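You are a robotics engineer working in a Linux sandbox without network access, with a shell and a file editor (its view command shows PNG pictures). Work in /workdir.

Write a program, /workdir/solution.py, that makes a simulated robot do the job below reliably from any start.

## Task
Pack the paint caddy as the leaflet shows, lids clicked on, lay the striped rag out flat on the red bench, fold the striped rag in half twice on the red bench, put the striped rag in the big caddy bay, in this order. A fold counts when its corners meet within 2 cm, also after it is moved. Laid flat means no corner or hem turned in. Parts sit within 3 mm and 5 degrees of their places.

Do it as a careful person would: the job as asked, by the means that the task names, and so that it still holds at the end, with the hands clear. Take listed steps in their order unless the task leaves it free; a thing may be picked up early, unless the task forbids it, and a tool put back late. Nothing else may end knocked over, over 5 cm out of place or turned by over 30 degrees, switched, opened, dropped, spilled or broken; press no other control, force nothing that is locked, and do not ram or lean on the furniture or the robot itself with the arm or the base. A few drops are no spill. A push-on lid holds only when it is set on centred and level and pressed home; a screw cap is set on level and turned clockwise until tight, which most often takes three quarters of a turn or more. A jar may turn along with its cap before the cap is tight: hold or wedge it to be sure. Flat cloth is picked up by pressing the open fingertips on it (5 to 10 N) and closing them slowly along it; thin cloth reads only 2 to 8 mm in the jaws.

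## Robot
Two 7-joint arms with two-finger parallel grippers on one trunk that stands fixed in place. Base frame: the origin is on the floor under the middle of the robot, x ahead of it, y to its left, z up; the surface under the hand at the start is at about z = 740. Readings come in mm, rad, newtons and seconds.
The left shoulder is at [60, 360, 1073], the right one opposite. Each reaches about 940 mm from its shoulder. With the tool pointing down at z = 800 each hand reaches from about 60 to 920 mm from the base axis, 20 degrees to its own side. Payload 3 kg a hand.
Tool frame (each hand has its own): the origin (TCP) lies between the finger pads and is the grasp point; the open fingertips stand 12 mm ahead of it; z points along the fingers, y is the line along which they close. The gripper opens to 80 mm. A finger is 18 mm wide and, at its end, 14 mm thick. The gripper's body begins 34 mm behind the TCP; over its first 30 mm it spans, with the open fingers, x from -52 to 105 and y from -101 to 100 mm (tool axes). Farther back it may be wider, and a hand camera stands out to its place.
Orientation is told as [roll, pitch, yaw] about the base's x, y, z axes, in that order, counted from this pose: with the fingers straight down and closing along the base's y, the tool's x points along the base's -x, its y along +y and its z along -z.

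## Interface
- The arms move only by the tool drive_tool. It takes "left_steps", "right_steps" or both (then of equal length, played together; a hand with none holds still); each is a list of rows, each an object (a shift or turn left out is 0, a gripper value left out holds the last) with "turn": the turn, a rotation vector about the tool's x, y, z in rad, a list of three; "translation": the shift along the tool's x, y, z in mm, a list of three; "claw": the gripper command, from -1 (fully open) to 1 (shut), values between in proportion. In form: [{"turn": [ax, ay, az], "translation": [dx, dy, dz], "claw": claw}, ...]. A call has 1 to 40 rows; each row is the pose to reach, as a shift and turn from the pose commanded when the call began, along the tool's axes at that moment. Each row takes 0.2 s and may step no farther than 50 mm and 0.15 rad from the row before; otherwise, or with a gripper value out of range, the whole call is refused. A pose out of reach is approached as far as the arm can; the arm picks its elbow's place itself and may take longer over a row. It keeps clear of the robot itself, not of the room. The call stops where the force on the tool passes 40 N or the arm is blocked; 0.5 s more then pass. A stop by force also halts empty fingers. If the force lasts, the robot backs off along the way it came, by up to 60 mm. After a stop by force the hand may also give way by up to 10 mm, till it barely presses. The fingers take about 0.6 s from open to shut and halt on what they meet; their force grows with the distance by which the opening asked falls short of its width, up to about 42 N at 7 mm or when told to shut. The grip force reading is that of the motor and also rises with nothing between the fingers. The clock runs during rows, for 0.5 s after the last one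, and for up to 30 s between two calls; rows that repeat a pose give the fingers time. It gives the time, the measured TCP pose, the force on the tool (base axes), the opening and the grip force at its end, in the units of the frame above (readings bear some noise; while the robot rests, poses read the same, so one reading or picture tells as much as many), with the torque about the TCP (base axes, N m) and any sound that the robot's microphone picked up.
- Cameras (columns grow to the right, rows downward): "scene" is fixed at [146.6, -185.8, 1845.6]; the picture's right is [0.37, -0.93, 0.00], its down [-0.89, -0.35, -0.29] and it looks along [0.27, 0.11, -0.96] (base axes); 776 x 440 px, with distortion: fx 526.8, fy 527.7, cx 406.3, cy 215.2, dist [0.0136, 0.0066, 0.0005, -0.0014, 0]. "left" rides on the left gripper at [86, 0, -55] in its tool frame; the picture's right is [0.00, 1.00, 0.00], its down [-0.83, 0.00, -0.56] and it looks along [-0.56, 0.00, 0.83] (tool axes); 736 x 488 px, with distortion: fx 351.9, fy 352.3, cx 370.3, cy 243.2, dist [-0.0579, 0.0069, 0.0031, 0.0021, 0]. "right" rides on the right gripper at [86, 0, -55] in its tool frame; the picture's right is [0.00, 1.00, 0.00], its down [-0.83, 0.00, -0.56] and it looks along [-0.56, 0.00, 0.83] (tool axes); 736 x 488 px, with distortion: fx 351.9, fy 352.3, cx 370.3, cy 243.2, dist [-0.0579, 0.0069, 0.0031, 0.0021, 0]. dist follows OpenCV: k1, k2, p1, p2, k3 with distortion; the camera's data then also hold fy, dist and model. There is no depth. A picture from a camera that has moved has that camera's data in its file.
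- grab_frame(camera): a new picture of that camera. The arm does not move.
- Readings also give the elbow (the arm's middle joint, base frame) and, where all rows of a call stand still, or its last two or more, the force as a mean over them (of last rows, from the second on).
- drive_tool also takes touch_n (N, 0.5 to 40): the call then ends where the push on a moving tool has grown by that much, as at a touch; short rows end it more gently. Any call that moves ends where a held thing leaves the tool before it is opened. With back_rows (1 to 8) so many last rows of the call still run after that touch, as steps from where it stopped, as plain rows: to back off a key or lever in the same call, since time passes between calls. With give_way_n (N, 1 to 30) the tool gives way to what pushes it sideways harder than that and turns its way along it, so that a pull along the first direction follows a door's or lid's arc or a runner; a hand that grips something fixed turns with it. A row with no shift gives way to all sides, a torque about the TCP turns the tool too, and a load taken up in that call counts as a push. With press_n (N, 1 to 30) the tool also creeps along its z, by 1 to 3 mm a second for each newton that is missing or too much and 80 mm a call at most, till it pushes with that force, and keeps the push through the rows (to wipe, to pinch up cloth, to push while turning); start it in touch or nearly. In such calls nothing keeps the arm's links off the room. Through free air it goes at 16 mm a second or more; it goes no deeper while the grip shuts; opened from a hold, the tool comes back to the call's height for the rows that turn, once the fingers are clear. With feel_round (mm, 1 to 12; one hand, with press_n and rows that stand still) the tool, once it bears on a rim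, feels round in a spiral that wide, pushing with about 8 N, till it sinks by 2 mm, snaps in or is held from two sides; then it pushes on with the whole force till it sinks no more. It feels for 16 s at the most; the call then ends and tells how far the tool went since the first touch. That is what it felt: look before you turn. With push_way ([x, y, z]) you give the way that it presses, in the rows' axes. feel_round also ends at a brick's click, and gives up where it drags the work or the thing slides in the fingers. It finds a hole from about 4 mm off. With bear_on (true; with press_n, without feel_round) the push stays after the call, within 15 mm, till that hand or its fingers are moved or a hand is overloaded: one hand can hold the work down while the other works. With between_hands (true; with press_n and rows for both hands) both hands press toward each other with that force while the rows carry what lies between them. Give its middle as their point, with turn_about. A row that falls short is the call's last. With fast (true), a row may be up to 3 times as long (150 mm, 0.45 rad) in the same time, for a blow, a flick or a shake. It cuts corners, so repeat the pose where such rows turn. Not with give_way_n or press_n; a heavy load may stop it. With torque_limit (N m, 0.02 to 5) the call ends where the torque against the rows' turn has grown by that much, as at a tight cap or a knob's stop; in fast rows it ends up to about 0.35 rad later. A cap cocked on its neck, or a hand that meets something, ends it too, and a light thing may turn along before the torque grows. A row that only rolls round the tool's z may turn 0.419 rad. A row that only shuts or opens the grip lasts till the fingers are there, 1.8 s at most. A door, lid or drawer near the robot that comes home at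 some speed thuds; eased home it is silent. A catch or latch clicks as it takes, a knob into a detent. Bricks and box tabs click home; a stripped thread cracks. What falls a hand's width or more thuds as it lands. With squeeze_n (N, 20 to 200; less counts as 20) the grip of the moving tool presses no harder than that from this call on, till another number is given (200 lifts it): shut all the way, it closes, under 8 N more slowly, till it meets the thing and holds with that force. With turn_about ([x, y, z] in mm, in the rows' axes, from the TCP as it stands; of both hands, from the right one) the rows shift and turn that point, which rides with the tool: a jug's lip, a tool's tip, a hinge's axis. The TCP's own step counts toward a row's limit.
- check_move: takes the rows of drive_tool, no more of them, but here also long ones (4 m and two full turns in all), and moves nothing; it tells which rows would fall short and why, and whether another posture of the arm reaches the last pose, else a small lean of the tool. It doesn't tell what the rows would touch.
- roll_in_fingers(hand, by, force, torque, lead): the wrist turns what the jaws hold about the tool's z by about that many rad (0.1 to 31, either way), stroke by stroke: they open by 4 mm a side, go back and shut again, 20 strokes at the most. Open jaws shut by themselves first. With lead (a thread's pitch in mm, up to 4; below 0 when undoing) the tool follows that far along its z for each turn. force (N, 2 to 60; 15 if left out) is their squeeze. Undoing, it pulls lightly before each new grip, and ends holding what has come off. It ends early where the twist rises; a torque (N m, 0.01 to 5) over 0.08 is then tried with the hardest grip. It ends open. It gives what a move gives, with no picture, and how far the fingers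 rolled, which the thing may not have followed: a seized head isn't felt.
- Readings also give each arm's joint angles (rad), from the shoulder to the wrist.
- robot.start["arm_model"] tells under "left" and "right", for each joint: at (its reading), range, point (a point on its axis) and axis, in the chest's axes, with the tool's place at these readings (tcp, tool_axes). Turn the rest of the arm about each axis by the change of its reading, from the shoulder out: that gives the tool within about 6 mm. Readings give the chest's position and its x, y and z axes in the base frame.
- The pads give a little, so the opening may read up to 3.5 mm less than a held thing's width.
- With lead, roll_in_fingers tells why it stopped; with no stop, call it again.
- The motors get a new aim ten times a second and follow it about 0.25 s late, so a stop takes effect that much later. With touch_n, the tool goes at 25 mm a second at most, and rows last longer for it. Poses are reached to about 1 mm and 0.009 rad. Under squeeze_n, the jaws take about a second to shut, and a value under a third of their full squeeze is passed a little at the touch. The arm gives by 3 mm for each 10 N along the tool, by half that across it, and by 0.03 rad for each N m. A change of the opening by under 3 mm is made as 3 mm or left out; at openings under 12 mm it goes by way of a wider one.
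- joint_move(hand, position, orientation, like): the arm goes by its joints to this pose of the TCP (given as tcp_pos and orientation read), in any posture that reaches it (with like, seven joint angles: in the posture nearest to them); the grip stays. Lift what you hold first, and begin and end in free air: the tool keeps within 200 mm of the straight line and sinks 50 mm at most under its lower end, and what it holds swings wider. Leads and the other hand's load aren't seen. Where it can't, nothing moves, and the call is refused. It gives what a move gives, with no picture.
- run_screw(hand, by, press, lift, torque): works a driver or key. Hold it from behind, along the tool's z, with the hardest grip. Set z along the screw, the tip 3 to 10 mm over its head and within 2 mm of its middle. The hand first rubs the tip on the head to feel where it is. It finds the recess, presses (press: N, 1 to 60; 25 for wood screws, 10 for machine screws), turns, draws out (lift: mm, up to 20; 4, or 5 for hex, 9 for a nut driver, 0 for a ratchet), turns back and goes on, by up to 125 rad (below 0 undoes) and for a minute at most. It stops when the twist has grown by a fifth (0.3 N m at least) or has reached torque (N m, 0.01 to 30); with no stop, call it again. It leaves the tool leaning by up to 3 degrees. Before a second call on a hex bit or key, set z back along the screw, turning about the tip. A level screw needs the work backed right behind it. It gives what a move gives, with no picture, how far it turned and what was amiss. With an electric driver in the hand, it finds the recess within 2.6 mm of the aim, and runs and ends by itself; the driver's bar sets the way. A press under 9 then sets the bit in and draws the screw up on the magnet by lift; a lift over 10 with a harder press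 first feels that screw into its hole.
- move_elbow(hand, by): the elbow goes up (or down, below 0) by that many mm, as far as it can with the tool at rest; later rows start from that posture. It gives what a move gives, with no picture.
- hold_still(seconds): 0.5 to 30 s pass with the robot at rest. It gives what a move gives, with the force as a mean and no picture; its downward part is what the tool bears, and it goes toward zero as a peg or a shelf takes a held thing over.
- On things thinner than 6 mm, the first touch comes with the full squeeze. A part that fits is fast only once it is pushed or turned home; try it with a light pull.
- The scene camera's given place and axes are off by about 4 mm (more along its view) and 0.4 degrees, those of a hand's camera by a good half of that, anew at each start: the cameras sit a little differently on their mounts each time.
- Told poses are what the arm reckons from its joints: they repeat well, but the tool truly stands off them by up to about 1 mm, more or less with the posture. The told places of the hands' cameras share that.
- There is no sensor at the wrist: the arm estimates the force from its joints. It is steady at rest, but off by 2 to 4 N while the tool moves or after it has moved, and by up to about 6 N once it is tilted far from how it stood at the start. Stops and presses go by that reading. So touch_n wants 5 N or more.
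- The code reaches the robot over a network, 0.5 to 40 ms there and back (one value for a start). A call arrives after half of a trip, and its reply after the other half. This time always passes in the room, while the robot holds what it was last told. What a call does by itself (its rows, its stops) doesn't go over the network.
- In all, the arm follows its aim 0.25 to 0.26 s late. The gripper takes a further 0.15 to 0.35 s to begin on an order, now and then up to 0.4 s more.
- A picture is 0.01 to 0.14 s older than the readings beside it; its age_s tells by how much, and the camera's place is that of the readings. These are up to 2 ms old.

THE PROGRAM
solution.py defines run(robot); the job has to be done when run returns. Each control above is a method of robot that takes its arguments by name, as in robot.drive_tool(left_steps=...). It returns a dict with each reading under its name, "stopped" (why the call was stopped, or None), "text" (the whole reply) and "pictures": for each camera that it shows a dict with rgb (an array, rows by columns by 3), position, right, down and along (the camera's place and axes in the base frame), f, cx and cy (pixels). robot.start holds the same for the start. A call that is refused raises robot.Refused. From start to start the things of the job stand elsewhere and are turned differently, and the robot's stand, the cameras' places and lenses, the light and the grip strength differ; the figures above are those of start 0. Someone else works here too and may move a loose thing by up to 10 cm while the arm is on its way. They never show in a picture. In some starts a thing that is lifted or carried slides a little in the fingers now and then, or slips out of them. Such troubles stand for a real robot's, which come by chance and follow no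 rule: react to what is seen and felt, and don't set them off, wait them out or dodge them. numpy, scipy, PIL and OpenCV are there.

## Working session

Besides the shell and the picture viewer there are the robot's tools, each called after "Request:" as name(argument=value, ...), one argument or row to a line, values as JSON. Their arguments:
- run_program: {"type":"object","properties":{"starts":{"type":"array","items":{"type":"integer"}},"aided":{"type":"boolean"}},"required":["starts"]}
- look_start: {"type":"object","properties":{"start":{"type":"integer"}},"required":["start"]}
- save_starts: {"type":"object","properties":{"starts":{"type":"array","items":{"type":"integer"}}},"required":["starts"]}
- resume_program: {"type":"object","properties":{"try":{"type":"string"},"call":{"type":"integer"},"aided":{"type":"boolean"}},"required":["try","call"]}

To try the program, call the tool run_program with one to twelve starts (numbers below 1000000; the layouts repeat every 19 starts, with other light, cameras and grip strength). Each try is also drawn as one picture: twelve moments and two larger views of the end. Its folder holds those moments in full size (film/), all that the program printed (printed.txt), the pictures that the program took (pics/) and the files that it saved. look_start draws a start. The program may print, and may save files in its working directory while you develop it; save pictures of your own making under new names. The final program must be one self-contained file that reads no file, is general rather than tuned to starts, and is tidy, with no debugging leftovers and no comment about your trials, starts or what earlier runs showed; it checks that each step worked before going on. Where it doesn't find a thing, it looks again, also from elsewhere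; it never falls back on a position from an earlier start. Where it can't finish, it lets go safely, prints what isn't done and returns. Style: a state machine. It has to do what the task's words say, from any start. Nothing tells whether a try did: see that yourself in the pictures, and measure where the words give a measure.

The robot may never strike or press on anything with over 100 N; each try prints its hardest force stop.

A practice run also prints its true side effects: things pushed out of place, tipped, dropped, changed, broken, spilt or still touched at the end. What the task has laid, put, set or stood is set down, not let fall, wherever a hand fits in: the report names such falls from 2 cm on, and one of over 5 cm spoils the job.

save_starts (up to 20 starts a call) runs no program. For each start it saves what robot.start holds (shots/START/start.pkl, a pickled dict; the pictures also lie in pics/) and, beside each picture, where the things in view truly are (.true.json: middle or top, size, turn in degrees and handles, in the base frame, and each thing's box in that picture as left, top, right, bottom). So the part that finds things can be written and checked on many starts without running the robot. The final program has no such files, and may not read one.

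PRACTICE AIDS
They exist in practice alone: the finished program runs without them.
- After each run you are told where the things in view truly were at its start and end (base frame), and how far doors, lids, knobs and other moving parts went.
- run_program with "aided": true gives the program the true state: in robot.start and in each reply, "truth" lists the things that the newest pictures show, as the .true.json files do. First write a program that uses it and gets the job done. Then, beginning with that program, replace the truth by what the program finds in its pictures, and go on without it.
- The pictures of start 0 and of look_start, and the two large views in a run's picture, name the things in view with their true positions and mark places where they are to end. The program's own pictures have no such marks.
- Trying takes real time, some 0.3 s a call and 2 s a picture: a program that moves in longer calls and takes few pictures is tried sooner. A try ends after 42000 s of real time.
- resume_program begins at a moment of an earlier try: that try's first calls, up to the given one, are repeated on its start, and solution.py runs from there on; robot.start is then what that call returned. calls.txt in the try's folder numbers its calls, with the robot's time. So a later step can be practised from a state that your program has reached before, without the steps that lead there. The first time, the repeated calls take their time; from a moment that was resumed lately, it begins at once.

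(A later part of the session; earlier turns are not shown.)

```bash
cd /workdir; sed -n 1,330p parts/40_pack.py
```

```text
# ---------------------------------------------------------------- packing the caddy

PARTS = [(kind, paint) for kind in SIZES for paint in PAINTS] + [("brush", None)]
GRIP_POINT = {"pot": np.array([0, 0, 16.0]), "lid": np.array([0, 0, 6.5]), "brush": np.array([-22, 0, 7.5])}
GRIP_WIDTH = {"pot": 52.0, "lid": 58.0, "brush": 16.0}
OPEN_WIDTH = {"pot": JAW, "lid": JAW, "brush": 44.0}
LEANS = (0.0, 0.1, -0.1, 0.2, -0.2, 0.3, -0.3, 0.4, -0.4, 0.5)
SPIRAL = [(0, 0), (0, 0), (1.8, 0), (-1.8, 0), (0, 1.8), (0, -1.8), (3.5, 0), (-3.5, 0)]


def title(name):
    return " ".join(word for word in name[::-1] if word)


def tool_for(load, middle, yaw, axis=UP):
    """The tool's pose that brings a held thing's middle to a place, and its axis to a direction."""
    axes = attitude(yaw)
    now = axes @ load.axes[:, 2]
    axes = turned(unit(np.cross(now, axis)) * math.acos(np.clip(now @ axis, -1, 1))) @ axes
    return middle - axes @ load.middle, axes


def on_its_side(kind, paint, middle, yaw):
    return Thing(kind, paint, middle, turned(UP * yaw) @ turned([0, math.pi / 2, 0]))


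class Packer:
    """The states that put pots, lids and brush into the caddy, in the leaflet's order."""

    def __init__(self, site):
        self.site, self.arms = site, site.arms
        self.name = self.hand = self.load = None
        self.surveys = itertools.count()
        self.doubtful = set()
        self.tried = []

    # -- finding things

    def spot(self, views, name, middle, reach):
        """A thing that stands as it should, near this place in some pictures."""
        kind, paint = name
        if kind == "brush":
            z = self.site.ground(middle) if reach < 200 else BENCH_Z
            pose, score = find_pattern(views, BRUSH_PATTERN, z + 14, middle, reach)
            return Thing(kind, paint, at(pose, z + 8), turned(UP * pose[2])) if score > 0.45 else None
        best, top, z = None, 0.5 if kind == "pot" else 0.62, BENCH_Z + 0.7 * SIZES[kind][1]
        for view, xy in [(view, xy) for view in views for xy in paint_spots(view, paint, z, middle, reach)]:
            if not self.site.on_bench(xy, -10) or best and norm(best.middle[:2] - xy) < 25:
                continue
            fits, ground = {}, self.site.ground(xy)
            for shape, (_, height) in SIZES.items():
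                guess = view.onto(view.project(at(xy, z)), ground + 0.7 * height)[0]
                guess = Thing(shape, paint, at(guess, ground + height / 2))
                whole = [v for v in views if v is view or (v.classes_at(guess.outline()) != HIDDEN).mean() > 0.9]
                likeness = Likeness(whole, guess, 66, 2.0)
                thing, score = likeness.fit(guess, shifts(8, *LEVEL), 4)
                fits[shape] = score / len(whole), likeness.quality(thing), thing
            score, quality, thing = fits[kind]
            if score >= max(fit[0] for fit in fits.values()) and quality > top:
                best, top = thing, quality
        return best

    def hide_packed(self, view):
        for name in self.site.packed:
            view.hide(self.site.goal(name).outline())
        for x, _ in HOLES.values():
            view.hide(placed(self.site.caddy, [at(xy, CADDY_TOP) for xy in patch(x - 25, x + 25, -48, -26, 2, 2)]))
        return view

    def overviews(self, count):
        return [view for _ in range(count) for view in self.site.overview(next(self.surveys))]

    def survey(self):
        site = self.site
        views = self.overviews(2)
        if not site.find_furniture(views):
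            raise Setback("the bench, the caddy or the leaflet is not to be seen")
        wanted = [name for name in PARTS if name not in site.packed]
        site.things = {name: thing for name in wanted if (thing := self.spot(views, name, site.bench, 700))}
        self.doubtful |= set(wanted) - set(site.things)
        site.map_bench(views)
        for hand in HANDS[::-1]:
            if hand not in site.mounts:
                site.calibrate_camera(hand)
        return State.CHOOSE

    def choose(self):
        site = self.site
        left = [name for name in PARTS if name not in site.packed]
        if not left:
            return State.CHECK_CADDY
        step = [name for name in left if name[0] == left[0][0]]

        def order(name):
            if name in self.doubtful:
                return -1.0
            if 0.0 not in self.leans_at_goal(name):
                return 0.0
            return norm(site.things[name].middle - SHOULDER["right"])

        self.name = min(step, key=order)
        return State.SEARCH if self.name in self.doubtful else State.PICK

    def likely_spots(self, views):
        """A few places, well apart, where the thing may lie; first those on which the pictures agree best."""
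        site, (kind, paint), z = self.site, self.name, BENCH_Z + 22

        def paint_shown(xy):
            seen = np.array([view.classes_at(Grid(xy, 32, 2.0).level(z)) for view in views])
            return (seen == PAINTS[paint]).sum() / ((seen != HIDDEN).sum() + seen[0].size)

        if kind == "brush":
            poses = [find_pattern([view], BRUSH_PATTERN, z + 6, site.bench, 700) for view in views]
            seeds = [(score, pose[:2]) for pose, score in poses]
        else:
            seeds = [(paint_shown(xy), xy) for view in views for xy in paint_spots(view, paint, z, site.bench, 700)]
        spots = []
        for _, xy in sorted(seeds, key=lambda seed: -seed[0]):
            if site.on_bench(xy, -5) and all(norm(xy - spot) > 45 for spot in spots):
                spots.append(xy)
        return spots[:3]

    def search(self):
        """Find a thing that was dropped or lost from sight, however it lies."""
        site, kind = self.site, self.name[0]
        others = [thing for name, thing in site.things.items() if name != self.name and name not in self.doubtful]

        def blanked(view):
            for other in others:
                view.hide(other.outline())
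            return self.hide_packed(view)

        for xy in self.likely_spots([blanked(view) for view in self.overviews(3)]):
            hand = min(HANDS, key=lambda h: abs(stretch(h, at(xy, BENCH_Z)) - 380))
            outward = bearing(xy - SHOULDER[hand][:2])
            views = [blanked(site.look_at(hand, at(xy, BENCH_Z + 28), 290, attitude(outward, pitch, roll)))
                     for pitch, roll in ((0.75, 0.5), (0.75, -0.5), (0.05, 0.0))]
            thing = self.brush_as_it_lies(views, xy) if kind == "brush" else self.round_as_it_lies(views, xy)
            if thing:
                site.things[self.name] = thing
                self.doubtful.discard(self.name)
                goal = site.goal(self.name)
                if kind == "brush" and self.in_slot(thing):
                    return State.TRIM_BRUSH
                if kind == "pot" and norm(thing.middle - goal.middle) < 4 and thing.tilt < 0.1:
                    return self.packed()
                return State.NUDGE if norm(self.off_the_wall(thing)) > 10 and len(self.tried) < 6 else State.PICK
        raise Setback(f"the {title(self.name)} is not to be seen")

    def round_as_it_lies(self, views, xy):
        kind, paint = self.name
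        (radius, height), ground = SIZES[kind], self.site.ground(xy)
        standing = Thing(kind, paint, at(xy, ground + height / 2))
        guesses = [standing] + [on_its_side(kind, paint, at(xy, ground + radius), k * math.pi / 4) for k in range(8)]
        if kind == "pot":
            guesses.append(standing.moved(np.zeros(3), [math.pi, 0, 0]))
        likeness = Likeness(views, standing, 85, 2.5)
        thing, _ = max((likeness.fit(guess, shifts(12, *np.eye(3)) + turns(0.3, *np.eye(3)), 3) for guess in guesses),
                       key=lambda fit: fit[1])
        likeness = Likeness(views, thing, 56, 1.2)
        thing, _ = likeness.fit(thing, shifts(3, *np.eye(3)) + turns(0.08, *np.eye(3)), 3)
        if likeness.quality(thing) < 0.55:
            return None
        axis = thing.axes[:, 2] * (-1 if kind == "lid" and thing.axes[2, 2] < 0 else 1)
        tilt = math.acos(np.clip(axis[2], -1, 1))
        resting = round(tilt / (math.pi / 2)) * math.pi / 2
        tilt = resting if abs(tilt - resting) < 0.15 else tilt
        return Thing(kind, paint, thing.middle, turned(UP * bearing(axis)) @ turned([0, tilt, 0]))

    @staticmethod
    def brush_as_it_lies(views, xy):
        def score(change):
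            trial = thing.moved(change[:3], change[3:])
            return sum(weight * table[view.classes_at(trial.middle + np.column_stack(
                [points, np.full(len(points), 6.0)]) @ trial.axes.T)].mean()
                       for view in views for points, table, weight in BRUSH_PATTERN)

        (pose, _), z = max(((find_pattern(views, BRUSH_PATTERN, z + 6, xy, 60), z)
                            for z in BENCH_Z + np.arange(8, 90, 12)), key=lambda found: found[0][1])
        thing = Thing("brush", None, at(pose, z), turned(UP * pose[2]))
        change, top = climb(score, np.zeros(6), shifts(6, *np.eye(3)) + turns(0.12, UP, thing.axes[:, 1]), 4)
        whole = len(views) * sum(weight for _, _, weight in BRUSH_PATTERN)
        return thing.moved(change[:3], change[3:]) if top > 0.45 * whole else None

    def in_slot(self, brush):
        goal = self.site.goal(brush.name)
        off = (brush.middle - goal.middle) @ goal.axes
        return abs(off[1]) < 9 and abs(off[2]) < 6 and brush.axes[:, 0] @ goal.axes[:, 0] > 0.985

    def off_the_wall(self, thing):
        """The shift that makes room for the fingers round a thing that has fallen into the big bay."""
        caddy = self.site.caddy
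        if self.site.ground(thing.middle) != CADDY_FLOOR or thing.kind == "pot" and thing.tilt < 0.7:
            return np.zeros(3)
        local, free = within(caddy, thing.middle[:2]) - BAY_MIDDLE, BAY_HALF - (70, 82)
        return at(placed(caddy, BAY_MIDDLE + np.clip(local, -free, free)) - thing.middle[:2], 0)

    def nudge(self):
        """Slide a thing under the fingertips away from the walls of the big bay."""
        site, arms, thing = self.site, self.arms, self.site.things[self.name]
        axes = attitude(site.caddy[2], 0.0, -0.2)
        place = at(thing.middle, thing.outline()[:, 2].max()) - TIP * axes[:, 2]
        self.tried.append(("right", place, axes))
        self.doubtful.add(self.name)
        site.go("right", site.lifted(place + 10 * UP, axes, 0), axes, opening=0)
        if not arms.move("right", at(place, CADDY_FLOOR + 16), touch_n=5):
            raise Setback(f"the {title(self.name)} is not under the fingers")
        arms.move("right", arms.aim["right"][0] + self.off_the_wall(thing), speed=30, press_n=5)
        arms.move("right", arms.aim["right"][0] + 60 * UP)
        return State.SEARCH

    # -- planning grips

    def leans_at_goal(self, name):
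        """The leans of the right hand with which it can put a thing in its place."""
        goal = self.site.goal(name)
        place = goal.middle + goal.axes @ GRIP_POINT[name[0]]
        leans = [lean for lean in LEANS if all(
            in_reach("right", place + UP * rise, attitude(self.site.caddy[2], lean)) for rise in (0, 40, 90))]
        return [lean for lean in leans if abs(lean - leans[0]) < 0.11]

    def best_grip(self, hand, thing, leans, spare=0.0):
        """The clearest pose in which a hand can take a thing, leaning by one of these angles."""
        points = self.site.obstacles(thing.name)
        points = np.vstack([points[np.linalg.norm((points - thing.middle)[:, :2], axis=1) < 260], np.zeros(3)])
        opening, best, top = OPEN_WIDTH[thing.kind], None, -np.inf
        spins = (0.0,) if thing.kind == "brush" else np.arange(32) * math.pi / 16
        for lean in leans:
            for spin in spins:
                axes = thing.axes @ attitude(spin, lean)
                place = thing.middle + thing.axes @ (GRIP_POINT[thing.kind] * (abs(lean) < 1))
                rise = self.site.ground(thing.middle) + 2 - lowest_of_hand(place, axes, opening)
                if thing.middle[2] > self.site.ground(thing.middle) and rise > 0:
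                    place = place + UP * rise
                if axes[2, 2] > -0.45 or rise > 9 and thing.middle[2] > self.site.ground(thing.middle):
                    continue
                if not (in_reach(hand, place, axes, spare) and in_reach(hand, place + 90 * UP, axes)):
                    continue
                room = clearance(place, axes, opening, points)
                merit = min(room, 12) - 30 * abs(lean) - 3 * abs(angles(hand, place, axes)[0][0])
                merit -= 8 * sum(h == hand and norm(p - place) < 25 and norm(turn_between(a, axes)) < 0.4
                                 for h, p, a in self.tried)
                if merit > top and (room > 0 or thing.tilt < 0.7 or abs(lean) > 1):
                    best, top = (place, axes), merit
        return best

    def plan(self, thing):
        """Which hand takes a thing and how, and whether it can go straight to its place from there."""
        failures = sum(hand == "right" and norm(place - thing.middle) < 45 for hand, place, _ in self.tried)
        nearer = sorted(HANDS, key=lambda hand: stretch(hand, thing.middle))
        if thing.tilt < 0.7 and thing.middle[1] < 260 and (failures < 2 or nearer[0] == "right"):
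            grip = self.best_grip("right", thing, self.leans_at_goal(thing.name), 15)
            if grip:
                return "right", grip, True
        reverse = Thing(thing.kind, thing.paint, thing.middle - 44 * thing.axes[:, 0], thing.axes @ turned(UP * math.pi))
        ways = [(thing, LEANS), (thing, (-0.55, -0.65)), (thing, (-1.57, -1.3, -1.1, -2.1, -2.5, -2.6))]
        for shape, leans in [(thing, LEANS), (reverse, LEANS)] if thing.kind == "brush" else ways:
            for hand in nearer:
                grip = self.best_grip(hand, shape, leans)
                if grip and (grip[1][2, 2] < -0.9 or self.arms.allows(hand, self.site.way(hand, *grip))):
                    return hand, grip, False
        raise Setback(f"the {title(thing.name)} is out of reach")

    # -- taking and carrying

    def pick(self):
        site, arms, name = self.site, self.arms, self.name
        kind = name[0]
        for _ in range(5):
            thing = site.things[name]
            hand, (place, axes), direct = self.plan(thing)
            rise = thing.outline()[:, 2].max() + 16 + TIP - place[2] + (45 if kind == "brush" else 0)
            self.tried.append((hand, place, axes))
            site.go(hand, site.lifted(place + UP * rise, axes, OPEN_WIDTH[kind]), axes, opening=OPEN_WIDTH[kind])
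            seen = self.see_again(hand, thing)
            if seen is None:
                self.tried.pop()
                self.look_around(hand, thing)
                continue
            site.things[name] = seen
            turn = seen.axes @ thing.axes.T
            place, axes = seen.middle + turn @ (place - thing.middle), turn @ axes
            arms.move(hand, site.lifted(at(place, seen.outline()[:, 2].max() + 4 + TIP), axes, OPEN_WIDTH[kind]), axes)
            if arms.move(hand, place, touch_n=9) and arms.place(hand)[2] > place[2] + 4:
                raise Setback(f"the fingers met something on their way to the {title(name)}")
            if len(self.tried) < 4 and not self.between_fingers(hand, seen):
                self.look_around(hand, seen)
                continue
            arms.jaws([hand], [GRIP_WIDTH[kind] + 4, max(GRIP_WIDTH[kind] - 10, 0)])
            self.hand, self.load = hand, seen.held(*arms.pose(hand))
            self.load.middle[1] -= (self.load.middle + self.load.axes @ GRIP_POINT[kind])[1]
            self.check_grip()
            self.tried.pop()
            del site.things[name]
            return {"pot": State.SEAT_POT, "lid": State.FIT_LID, "brush": State.LAY_BRUSH}[kind] if direct else State.SET_DOWN
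        raise Setback(f"the {title(name)} was not where it had been seen")

    def see_again(self, hand, thing):
        """The thing as a close picture shows it, if it still lies about where it did."""
        view = self.site.look(hand)
        if thing.kind == "brush":
            z, yaw = thing.middle[2], bearing(thing.axes[:, 0])
            pose, score = match_pattern([view], BRUSH_PATTERN, z + 6, thing.middle, 12,
                                        yaw + np.radians(np.arange(-5, 5.1, 0.5)), 1.0)
            if thing.tilt > 0.06:
                return thing if score > 0.2 else None
            pose, _, agreement = fit_edges(view, pose, BRUSH_EDGES + [0, 0, z, 0, 0])
            seen = Thing("brush", None, at(pose, z), turned(UP * pose[2]))
            return seen if score > 0.45 and agreement > 0.6 and norm(seen.middle - thing.middle) < 11 else None
        likeness = Likeness([view], thing, 62, 1.6)
        seen, _ = likeness.fit(thing, shifts(4, *LEVEL), 2)
        seen, agreement = seen.snapped(view, shifts(1, *LEVEL))
        sure = likeness.quality(seen) > 0.45 and agreement > 0.35
        return seen if sure and norm(seen.middle - thing.middle) < 14 else None

    def between_fingers(self, hand, thing):
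        view = self.site.look(hand)
        if thing.kind == "brush":
            handle = thing.middle + np.outer(np.linspace(-70, -10, 12), thing.axes[:, 0]) + 5 * UP
            ferrule = view.classes_at(thing.middle + np.outer([29, 32, 35], thing.axes[:, 0]) + 7 * UP)
            return (view.classes_at(handle) == RED).mean() > 0.4 or (ferrule == WHITE).any() or fit_edges(
                view, np.array([*thing.middle[:2], bearing(thing.axes[:, 0])]),
                BRUSH_EDGES + [0, 0, thing.middle[2], 0, 0])[1][1] > 10
        seen, agreement = thing.snapped(view, shifts(1, *LEVEL))
        return agreement > 0.3 and norm(seen.middle - thing.middle) < 4.5

    def look_around(self, hand, thing):
        """Rise and look for a thing that is no longer where it was."""
```

```bash
cd /workdir; sed -n 330,602p parts/40_pack.py; cat parts/90_main.py
```

```text
        """Rise and look for a thing that is no longer where it was."""
        outward = bearing(thing.middle - SHOULDER[hand])
        view = self.site.look_at(hand, thing.middle + at(40 * heading(outward), 0), 370, attitude(outward, 0.2))
        seen = self.spot([self.hide_packed(view)], thing.name, thing.middle, 150)
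        if seen is None:
            raise Setback(f"the {title(thing.name)} is no longer where it was")
        self.site.things[thing.name] = seen

    def holding(self):
        return self.load is not None and -5 < self.arms.width(self.hand) - GRIP_WIDTH[self.load.kind] < 5

    def check_grip(self):
        if not self.holding():
            raise Setback(f"the {title(self.name)} is not in the fingers")

    def see_load(self, view):
        """Note from a picture how a pot or lid sits in the fingers; it may have slid."""
        self.check_grip()
        place, axes = self.arms.pose(self.hand)
        thing = self.load.carried(place, axes)
        if thing.kind == "brush":
            return thing
        freedoms = shifts(1, *axes.T) + turns(0.02, axes[:, 1])
        seen, agreement = thing.snapped(view, freedoms)
        if agreement < 0.7 or norm(seen.middle - thing.middle) > 6:
            steps = shifts(4, axes[:, 0], axes[:, 2], view.axes[2]) + turns(0.1, axes[:, 1])
            likeness = Likeness([view], thing, 72, 1.5)
            guesses = [likeness.fit(thing.moved(slide * axes[:, 2], np.zeros(3)), steps, 3)[0] for slide in (0, 10, 20)]
            guesses += [thing.moved(*np.split(sign * 1.5 * step, 2)) for step in steps for sign in (-1, 1)]
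            seen, agreement = max([(seen, agreement)] + [guess.snapped(view, freedoms) for guess in guesses],
                                  key=lambda fit: fit[1] + likeness.quality(fit[0]))
        level, level_agreement = thing.snapped(view, shifts(1, *LEVEL))
        if level_agreement > agreement - 0.08:
            seen, agreement = level, level_agreement
        if agreement > 0.45:
            self.load = seen.held(place, axes)
        return self.load.carried(place, axes)

    def release(self, rise):
        place = self.arms.aim[self.hand][0]
        self.arms.jaws([self.hand], [min(self.arms.width(self.hand) + (8 if self.name[0] == "brush" else 20), JAW)])
        self.load = None
        self.arms.move(self.hand, place + UP * rise)

    def resting_poses(self):
        """Free places on the bench, the best first, where the held thing can be put for its next grip."""
        site, hand, load = self.site, self.hand, self.load
        grid, kind = site.grid, load.kind
        free = site.bare.copy()
        if hand == "left":
            seen = site.look("right").classes_at(grid.level(BENCH_Z))
            in_sight = ndimage.distance_transform_edt(ndimage.binary_closing(np.isin(seen, BARE))) * grid.cell
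        else:
            in_sight = np.zeros(free.shape)
        for thing in site.things.values():
            free[tuple(np.round((thing.outline()[:, :2] - grid.origin) / grid.cell).astype(int).T)] = False
        room = ndimage.distance_transform_edt(free & (site.beside_caddy(grid.xy) > 6)) * grid.cell
        spans = {h: stretch(h, grid.level(BENCH_Z + 20)) for h in HANDS}
        merit = np.minimum(room, 140 if kind == "brush" else 77) + 0.4 * np.minimum(in_sight, 40) - 0.05 * abs(spans["right"] - 450)
        for _, place, _ in self.tried:
            merit -= 30 * (np.linalg.norm(grid.xy - place[:2], axis=2) < 50)
        merit[(room < 42) | (spans[hand] > WRIST_FAR + 30) | (site.beside_leaflet(grid.xy) < 110)] = -np.inf
        upright = load.axes[2, 2] < -0.7
        while merit.max() > -np.inf:
            xy = grid.xy[np.unravel_index(merit.argmax(), merit.shape)]
            merit[np.linalg.norm(grid.xy - xy, axis=2) < 25] = -np.inf
            for yaw in (0.0, -0.6, 0.6, -1.2, 1.2, -1.8, 1.8, -2.4, 2.4, 3.1):
                if upright:
                    height = BRUSH_THICK if kind == "brush" else SIZES[kind][1]
                    place, axes = tool_for(load, at(xy, BENCH_Z + height / 2), yaw)
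                else:
                    axis = unit(at(attitude(yaw) @ load.axes[:, 2], 0))
                    place, axes = tool_for(load, at(xy, BENCH_Z + SIZES[kind][0]), yaw, axis)
                thing = load.carried(place, axes)
                if not (in_reach(hand, place, axes, 10) and in_reach(hand, place + 90 * UP, axes)
                        and grid.read(room, thing.outline()).min() > 10
                        and clearance(place, axes, OPEN_WIDTH[kind], site.obstacles()) > 6):
                    continue
                if upright:
                    if xy[1] < 250 and self.best_grip("right", thing, self.leans_at_goal(thing.name), 25):
                        yield place, axes
                    if kind != "brush":
                        break
                elif any(stretch(h, thing.middle) < 520 and thing.axes[:2, 2] @ unit(xy - SHOULDER[h][:2]) > 0.85
                         and self.best_grip(h, thing, (-0.55,), 25) for h in HANDS):
                    yield place, axes

    def set_down(self):
        """Put the held thing on the bench, where it can be gripped as its place in the caddy needs."""
        site, arms, hand = self.site, self.arms, self.hand
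        for place, axes in self.resting_poses():
            self.tried.append((hand, place, axes))
            aim = self.load.carried(place, axes)
            site.go(hand, place + 34 * UP, axes, self.load)
            self.see_load(site.look(hand))
            place, axes = tool_for(self.load, aim.middle, bearing(axes[:, 1]) - math.pi / 2, aim.axes[:, 2])
            above = arms.aim[hand][0]
            touched = arms.travel({hand: [(above, axes), (at(above, place[2] - 12), axes)]}, speed=15, touch_n=6)
            if touched and arms.place(hand)[2] < place[2] + 5 * len(self.tried) ** 2:
                self.tried.pop()
                site.things[self.name] = aim
                self.release(aim.outline()[:, 2].max() + 15 + TIP - arms.place(hand)[2])
                return State.PICK
            raise Setback(f"the {title(self.name)} did not come to rest on the bench")
        raise Setback(f"there is no room to set the {title(self.name)} down")

    # -- putting things in their places

    def bring_over(self, rise, offset=(0, 0)):
        """Hold the thing this high over its place, as a close picture shows both; gives the pose that seats it."""
        site, arms = self.site, self.arms

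        def seat():
            goal = site.goal(self.name)
            skew = bearing(FINGERS_DOWN @ self.load.axes[:, 0]) if self.name[0] == "brush" else 0.0
            return tool_for(self.load, goal.middle + goal.axes @ at(offset, 0), site.caddy[2] - skew)

        unmoved = False
        for _ in range(4):
            place, axes = seat()
            if norm((place - arms.aim["right"][0])[:2]) > 8:
                site.go("right", place + UP * rise, axes, self.load)
            else:
                arms.travel({"right": [(at(arms.aim["right"][0], place[2] + rise), axes), (place + UP * rise, axes)]})
            view = site.look("right")
            if site.confirm_caddy(view, self.see_load(view)) or unmoved:
                return seat()
            unmoved = self.find_caddy_again() < 2.5
        raise Setback("the caddy is not where it had been seen")

    def find_caddy_again(self):
        """Rise over the big bay to see the whole caddy; tells how far it has moved."""
        site, before = self.site, self.site.caddy
        place = at(placed(before, (-20, 70)), BENCH_Z + 330)
        place[0] = np.clip(place[0] + 40, 450, 640)
        self.arms.travel({"right": self.arms.route("right", place, self.arms.aim["right"][1], BENCH_Z + 170)})
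        view = site.look("right")
        if self.load:
            view.hide(self.load.carried(*self.arms.pose("right")).outline())
        for name in site.packed:
            view.hide(site.goal(name).outline())
        pose, score = find_pattern([view], CADDY_PATTERN, CADDY_TOP, before, 160)
        if score < 0.3:
            raise Setback("the caddy is not to be seen")
        pose = fit_edges(view, pose, CADDY_EDGES)[0]
        moved = norm((pose - before) * (1, 1, 150))
        if moved > 2.5:
            site.caddy = pose
        return moved

    def lower(self, place, axes, start, touch):
        """Line up over a pose and go down till something is felt; tells how far above the pose that was."""
        arms = self.arms
        for height in (start + 2, start):
            here, aim = arms.place("right"), arms.aim["right"][0]
            if height > start or norm((place - here)[:2]) > 0.7:
                arms.move("right", at(aim + place - here, place[2] + height), axes)
        arms.move("right", at(arms.aim["right"][0], place[2] - 8), touch_n=touch)
        self.check_grip()
        return arms.place("right")[2] - place[2]

    def seat_pot(self):
        for attempt, offset in enumerate(SPIRAL):
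            if attempt == 2:
                self.find_caddy_again()
            place, axes = self.bring_over(44, offset)
            if self.lower(place, axes, 35, 8) < 6:
                self.release(60)
                if not self.is_in_place(self.site.look("right"), self.name):
                    self.doubtful.add(self.name)
                    raise Setback(f"the {title(self.name)} does not show in its hole")
                return self.packed()
        raise Setback(f"the {title(self.name)} does not go into its hole")

    def fit_lid(self):
        arms = self.arms
        arms.heard = ""
        for attempt, offset in enumerate(SPIRAL):
            if attempt == 2:
                self.find_caddy_again()
            place, axes = self.bring_over(24, offset)
            above = self.lower(place, axes, 16, 6)
            if above < -6:
                raise Setback(f"there is no pot under the {title(self.name)}")
            for force in (16, 22, 30) if above < 6.5 else ():
                with contextlib.suppress(Setback):
                    if not self.clicked():
                        arms.jaws(["right"], [None] * 3, press_n=force)
            if self.clicked():
                state = self.packed()
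                self.release(40)
                return state
        raise Setback(f"the {title(self.name)} does not click on")

    def clicked(self):
        return "snap" in self.arms.heard or "click" in self.arms.heard

    def lay_brush(self):
        """The fingers are wider than the slot, so they let go with their tips at its rim."""
        place, axes = self.bring_over(38)
        rim = CADDY_TOP + 0.5 - lowest_of_hand(place, axes, GRIP_WIDTH["brush"])
        self.lower(place + UP * (rim + 8), axes, 2, 6)
        self.release(50)
        return State.TRIM_BRUSH

    def trim_brush(self):
        """Measure how the brush lies in its slot, and slide it to its place under a fingertip."""
        site, arms = self.site, self.arms
        site.things.pop(self.name, None)
        self.doubtful.add(self.name)
        for _ in range(6):
            goal = site.goal(self.name)
            view = site.look_at("right", goal.middle + goal.axes @ (25, 15, 0), 270, attitude(site.caddy[2], 0.5))
            if not site.confirm_caddy(view):
                self.find_caddy_again()
                continue
            pose, score = match_pattern([view], BRUSH_PATTERN, goal.middle[2] + 6, goal.middle, 36,
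                                        site.caddy[2] + np.radians(np.arange(-8, 8.1, 0.5)), 1.0)
            pose, _, agreement = fit_edges(view, pose, BRUSH_EDGES + [0, 0, goal.middle[2], 0, 0])
            off, skew = within(site.caddy, pose[:2]) - SLOT_MIDDLE, wrap(pose[2] - site.caddy[2])
            if score < 0.6 or agreement < 0.4 or abs(off[1]) > 9:
                raise Setback("the brush does not lie in its slot")
            if norm(off) < 1.9 and abs(skew) < math.radians(2.5):
                return self.packed()
            lengthwise = abs(off[0]) > max(abs(off[1]), 40 * abs(skew))
            spot = 42.0 if lengthwise or abs(off[1] + 42 * skew) > 0.6 * abs(off[1] - 68 * skew) else -68.0
            shift = goal.axes @ ((-off[0], 0, 0) if lengthwise else (0, -off[1] - spot * skew, 0))
            axes = attitude(site.caddy[2], self.leans_at_goal(("lid", "green" if spot < 0 else "yellow"))[0])
            place = at(placed(pose, (spot, 0)), CADDY_TOP) - TIP * axes[:, 2]
            site.go("right", place + 14 * UP, axes, opening=0)
            arms.move("right", place - 8 * UP, touch_n=5)
            arms.move("right", arms.aim["right"][0] + shift + 0.4 * unit(shift), speed=10, press_n=5)
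            arms.move("right", arms.aim["right"][0] + 50 * UP)
        raise Setback("the brush does not come to its place")

    def is_in_place(self, view, name):
        goal = self.site.goal(name)
        seen, agreement = goal.snapped(view, shifts(1, *LEVEL), CADDY_TOP + 2)
        return agreement > 0.35 and norm(seen.middle - goal.middle) < 3.5

    def packed(self):
        self.site.packed.add(self.name)
        self.site.things.pop(self.name, None)
        self.doubtful.discard(self.name)
        self.tried.clear()
        return State.CHOOSE

    def check_caddy(self):
        site = self.site
        view = site.look_at("right", at(placed(site.caddy, (30, -60)), CADDY_TOP), 340, attitude(site.caddy[2], 0.45))
        if not site.confirm_caddy(view):
            raise Setback("the caddy has moved")
        amiss = {("lid", paint) for paint in PAINTS if not self.is_in_place(view, ("lid", paint))}
        if amiss:
            raise Setback("not seen in place: " + ", ".join(map(title, amiss)))
        return State.READ_RAG

    def recover(self):
        """After a setback: put down what is still held, else rise clear and look at everything anew."""
        if self.holding():
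            self.arms.move(self.hand, self.arms.aim[self.hand][0] + 25 * UP)
            return State.SET_DOWN
        if self.load is not None:
            self.doubtful.add(self.name)
            self.load = None
        self.site.retreat()
        return State.SURVEY

    def let_go(self):
        """Lower what is still held till it rests on something, and open the fingers."""
        if self.holding():
            self.arms.move(self.hand, at(self.arms.aim[self.hand][0], BENCH_Z), touch_n=6)
            self.release(70)


# ---------------------------------------------------------------- the job

RAG_STEPS = ("laid out flat", "folded once", "folded twice, corner on corner", "neatly in the big bay")
MOST_SETBACKS, MOST_STEPS = 100, 1500
# What a picture that shows nothing useful may raise when it is measured.
UNREADABLE = (ValueError, IndexError, cv2.error)


def run_states(site, steps, state):
    """Go from state to state till one is reached that is not among these steps."""
    setbacks = 0
    for _ in range(MOST_STEPS):
        if state not in steps:
            return state
        print(f"{site.arms.reading['time']:5.0f} s: {state.name}")
        try:
            state = steps[state]()
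        except (Setback, site.robot.Refused, *UNREADABLE) as trouble:
            print(f"Setback: {trouble}")
            setbacks += 1
            state = State.RECOVER if setbacks < MOST_SETBACKS else State.GIVE_UP
    return State.GIVE_UP


def give_up(robot, packer, folder):
    """Put down what is held, take the hands away and tell what is left undone."""
    for step in (packer.let_go, folder.recover):
        try:
            step()
        except (Setback, robot.Refused) as trouble:
            print(f"Setback while letting go: {trouble}")
    undone = [f"the {title(name)} is not in its place" for name in PARTS if name not in packer.site.packed]
    undone += [f"the rag is not {step}" for step in RAG_STEPS[folder.done:]]
    print("Not done: " + "; ".join(undone) + ".")


def run(robot):
    site = Workplace(robot)
    packer, folder = Packer(site), Folder(site)
    packing = {State.SURVEY: packer.survey, State.CHOOSE: packer.choose, State.SEARCH: packer.search,
               State.NUDGE: packer.nudge, State.PICK: packer.pick, State.SET_DOWN: packer.set_down,
               State.SEAT_POT: packer.seat_pot, State.FIT_LID: packer.fit_lid, State.LAY_BRUSH: packer.lay_brush,
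               State.TRIM_BRUSH: packer.trim_brush, State.CHECK_CADDY: packer.check_caddy,
               State.RECOVER: packer.recover}
    folding = {State.READ_RAG: folder.read_rag, State.HANG_RAG: folder.hang_rag, State.SPAN_RAG: folder.span_rag,
               State.SPREAD_RAG: folder.spread_rag, State.SMOOTH_RAG: folder.smooth_rag, State.DRAW_RAG: folder.draw_rag,
               State.FOLD_ONCE: folder.fold_over, State.FOLD_TWICE: folder.fold_over,
               State.UNCURL_RAG: folder.uncurl_rag, State.TURN_RAG: folder.turn_rag, State.STOW_RAG: folder.stow_rag,
               State.CENTRE_RAG: folder.centre_rag, State.CHECK_BAY: folder.check_bay, State.RECOVER: folder.recover}
    state = run_states(site, packing, State.SURVEY)
    state = run_states(site, folding, state)
    if state is State.DONE:
        print("Done: the caddy is packed, and the rag lies folded in its big bay.")
    else:
        give_up(robot, packer, folder)
```

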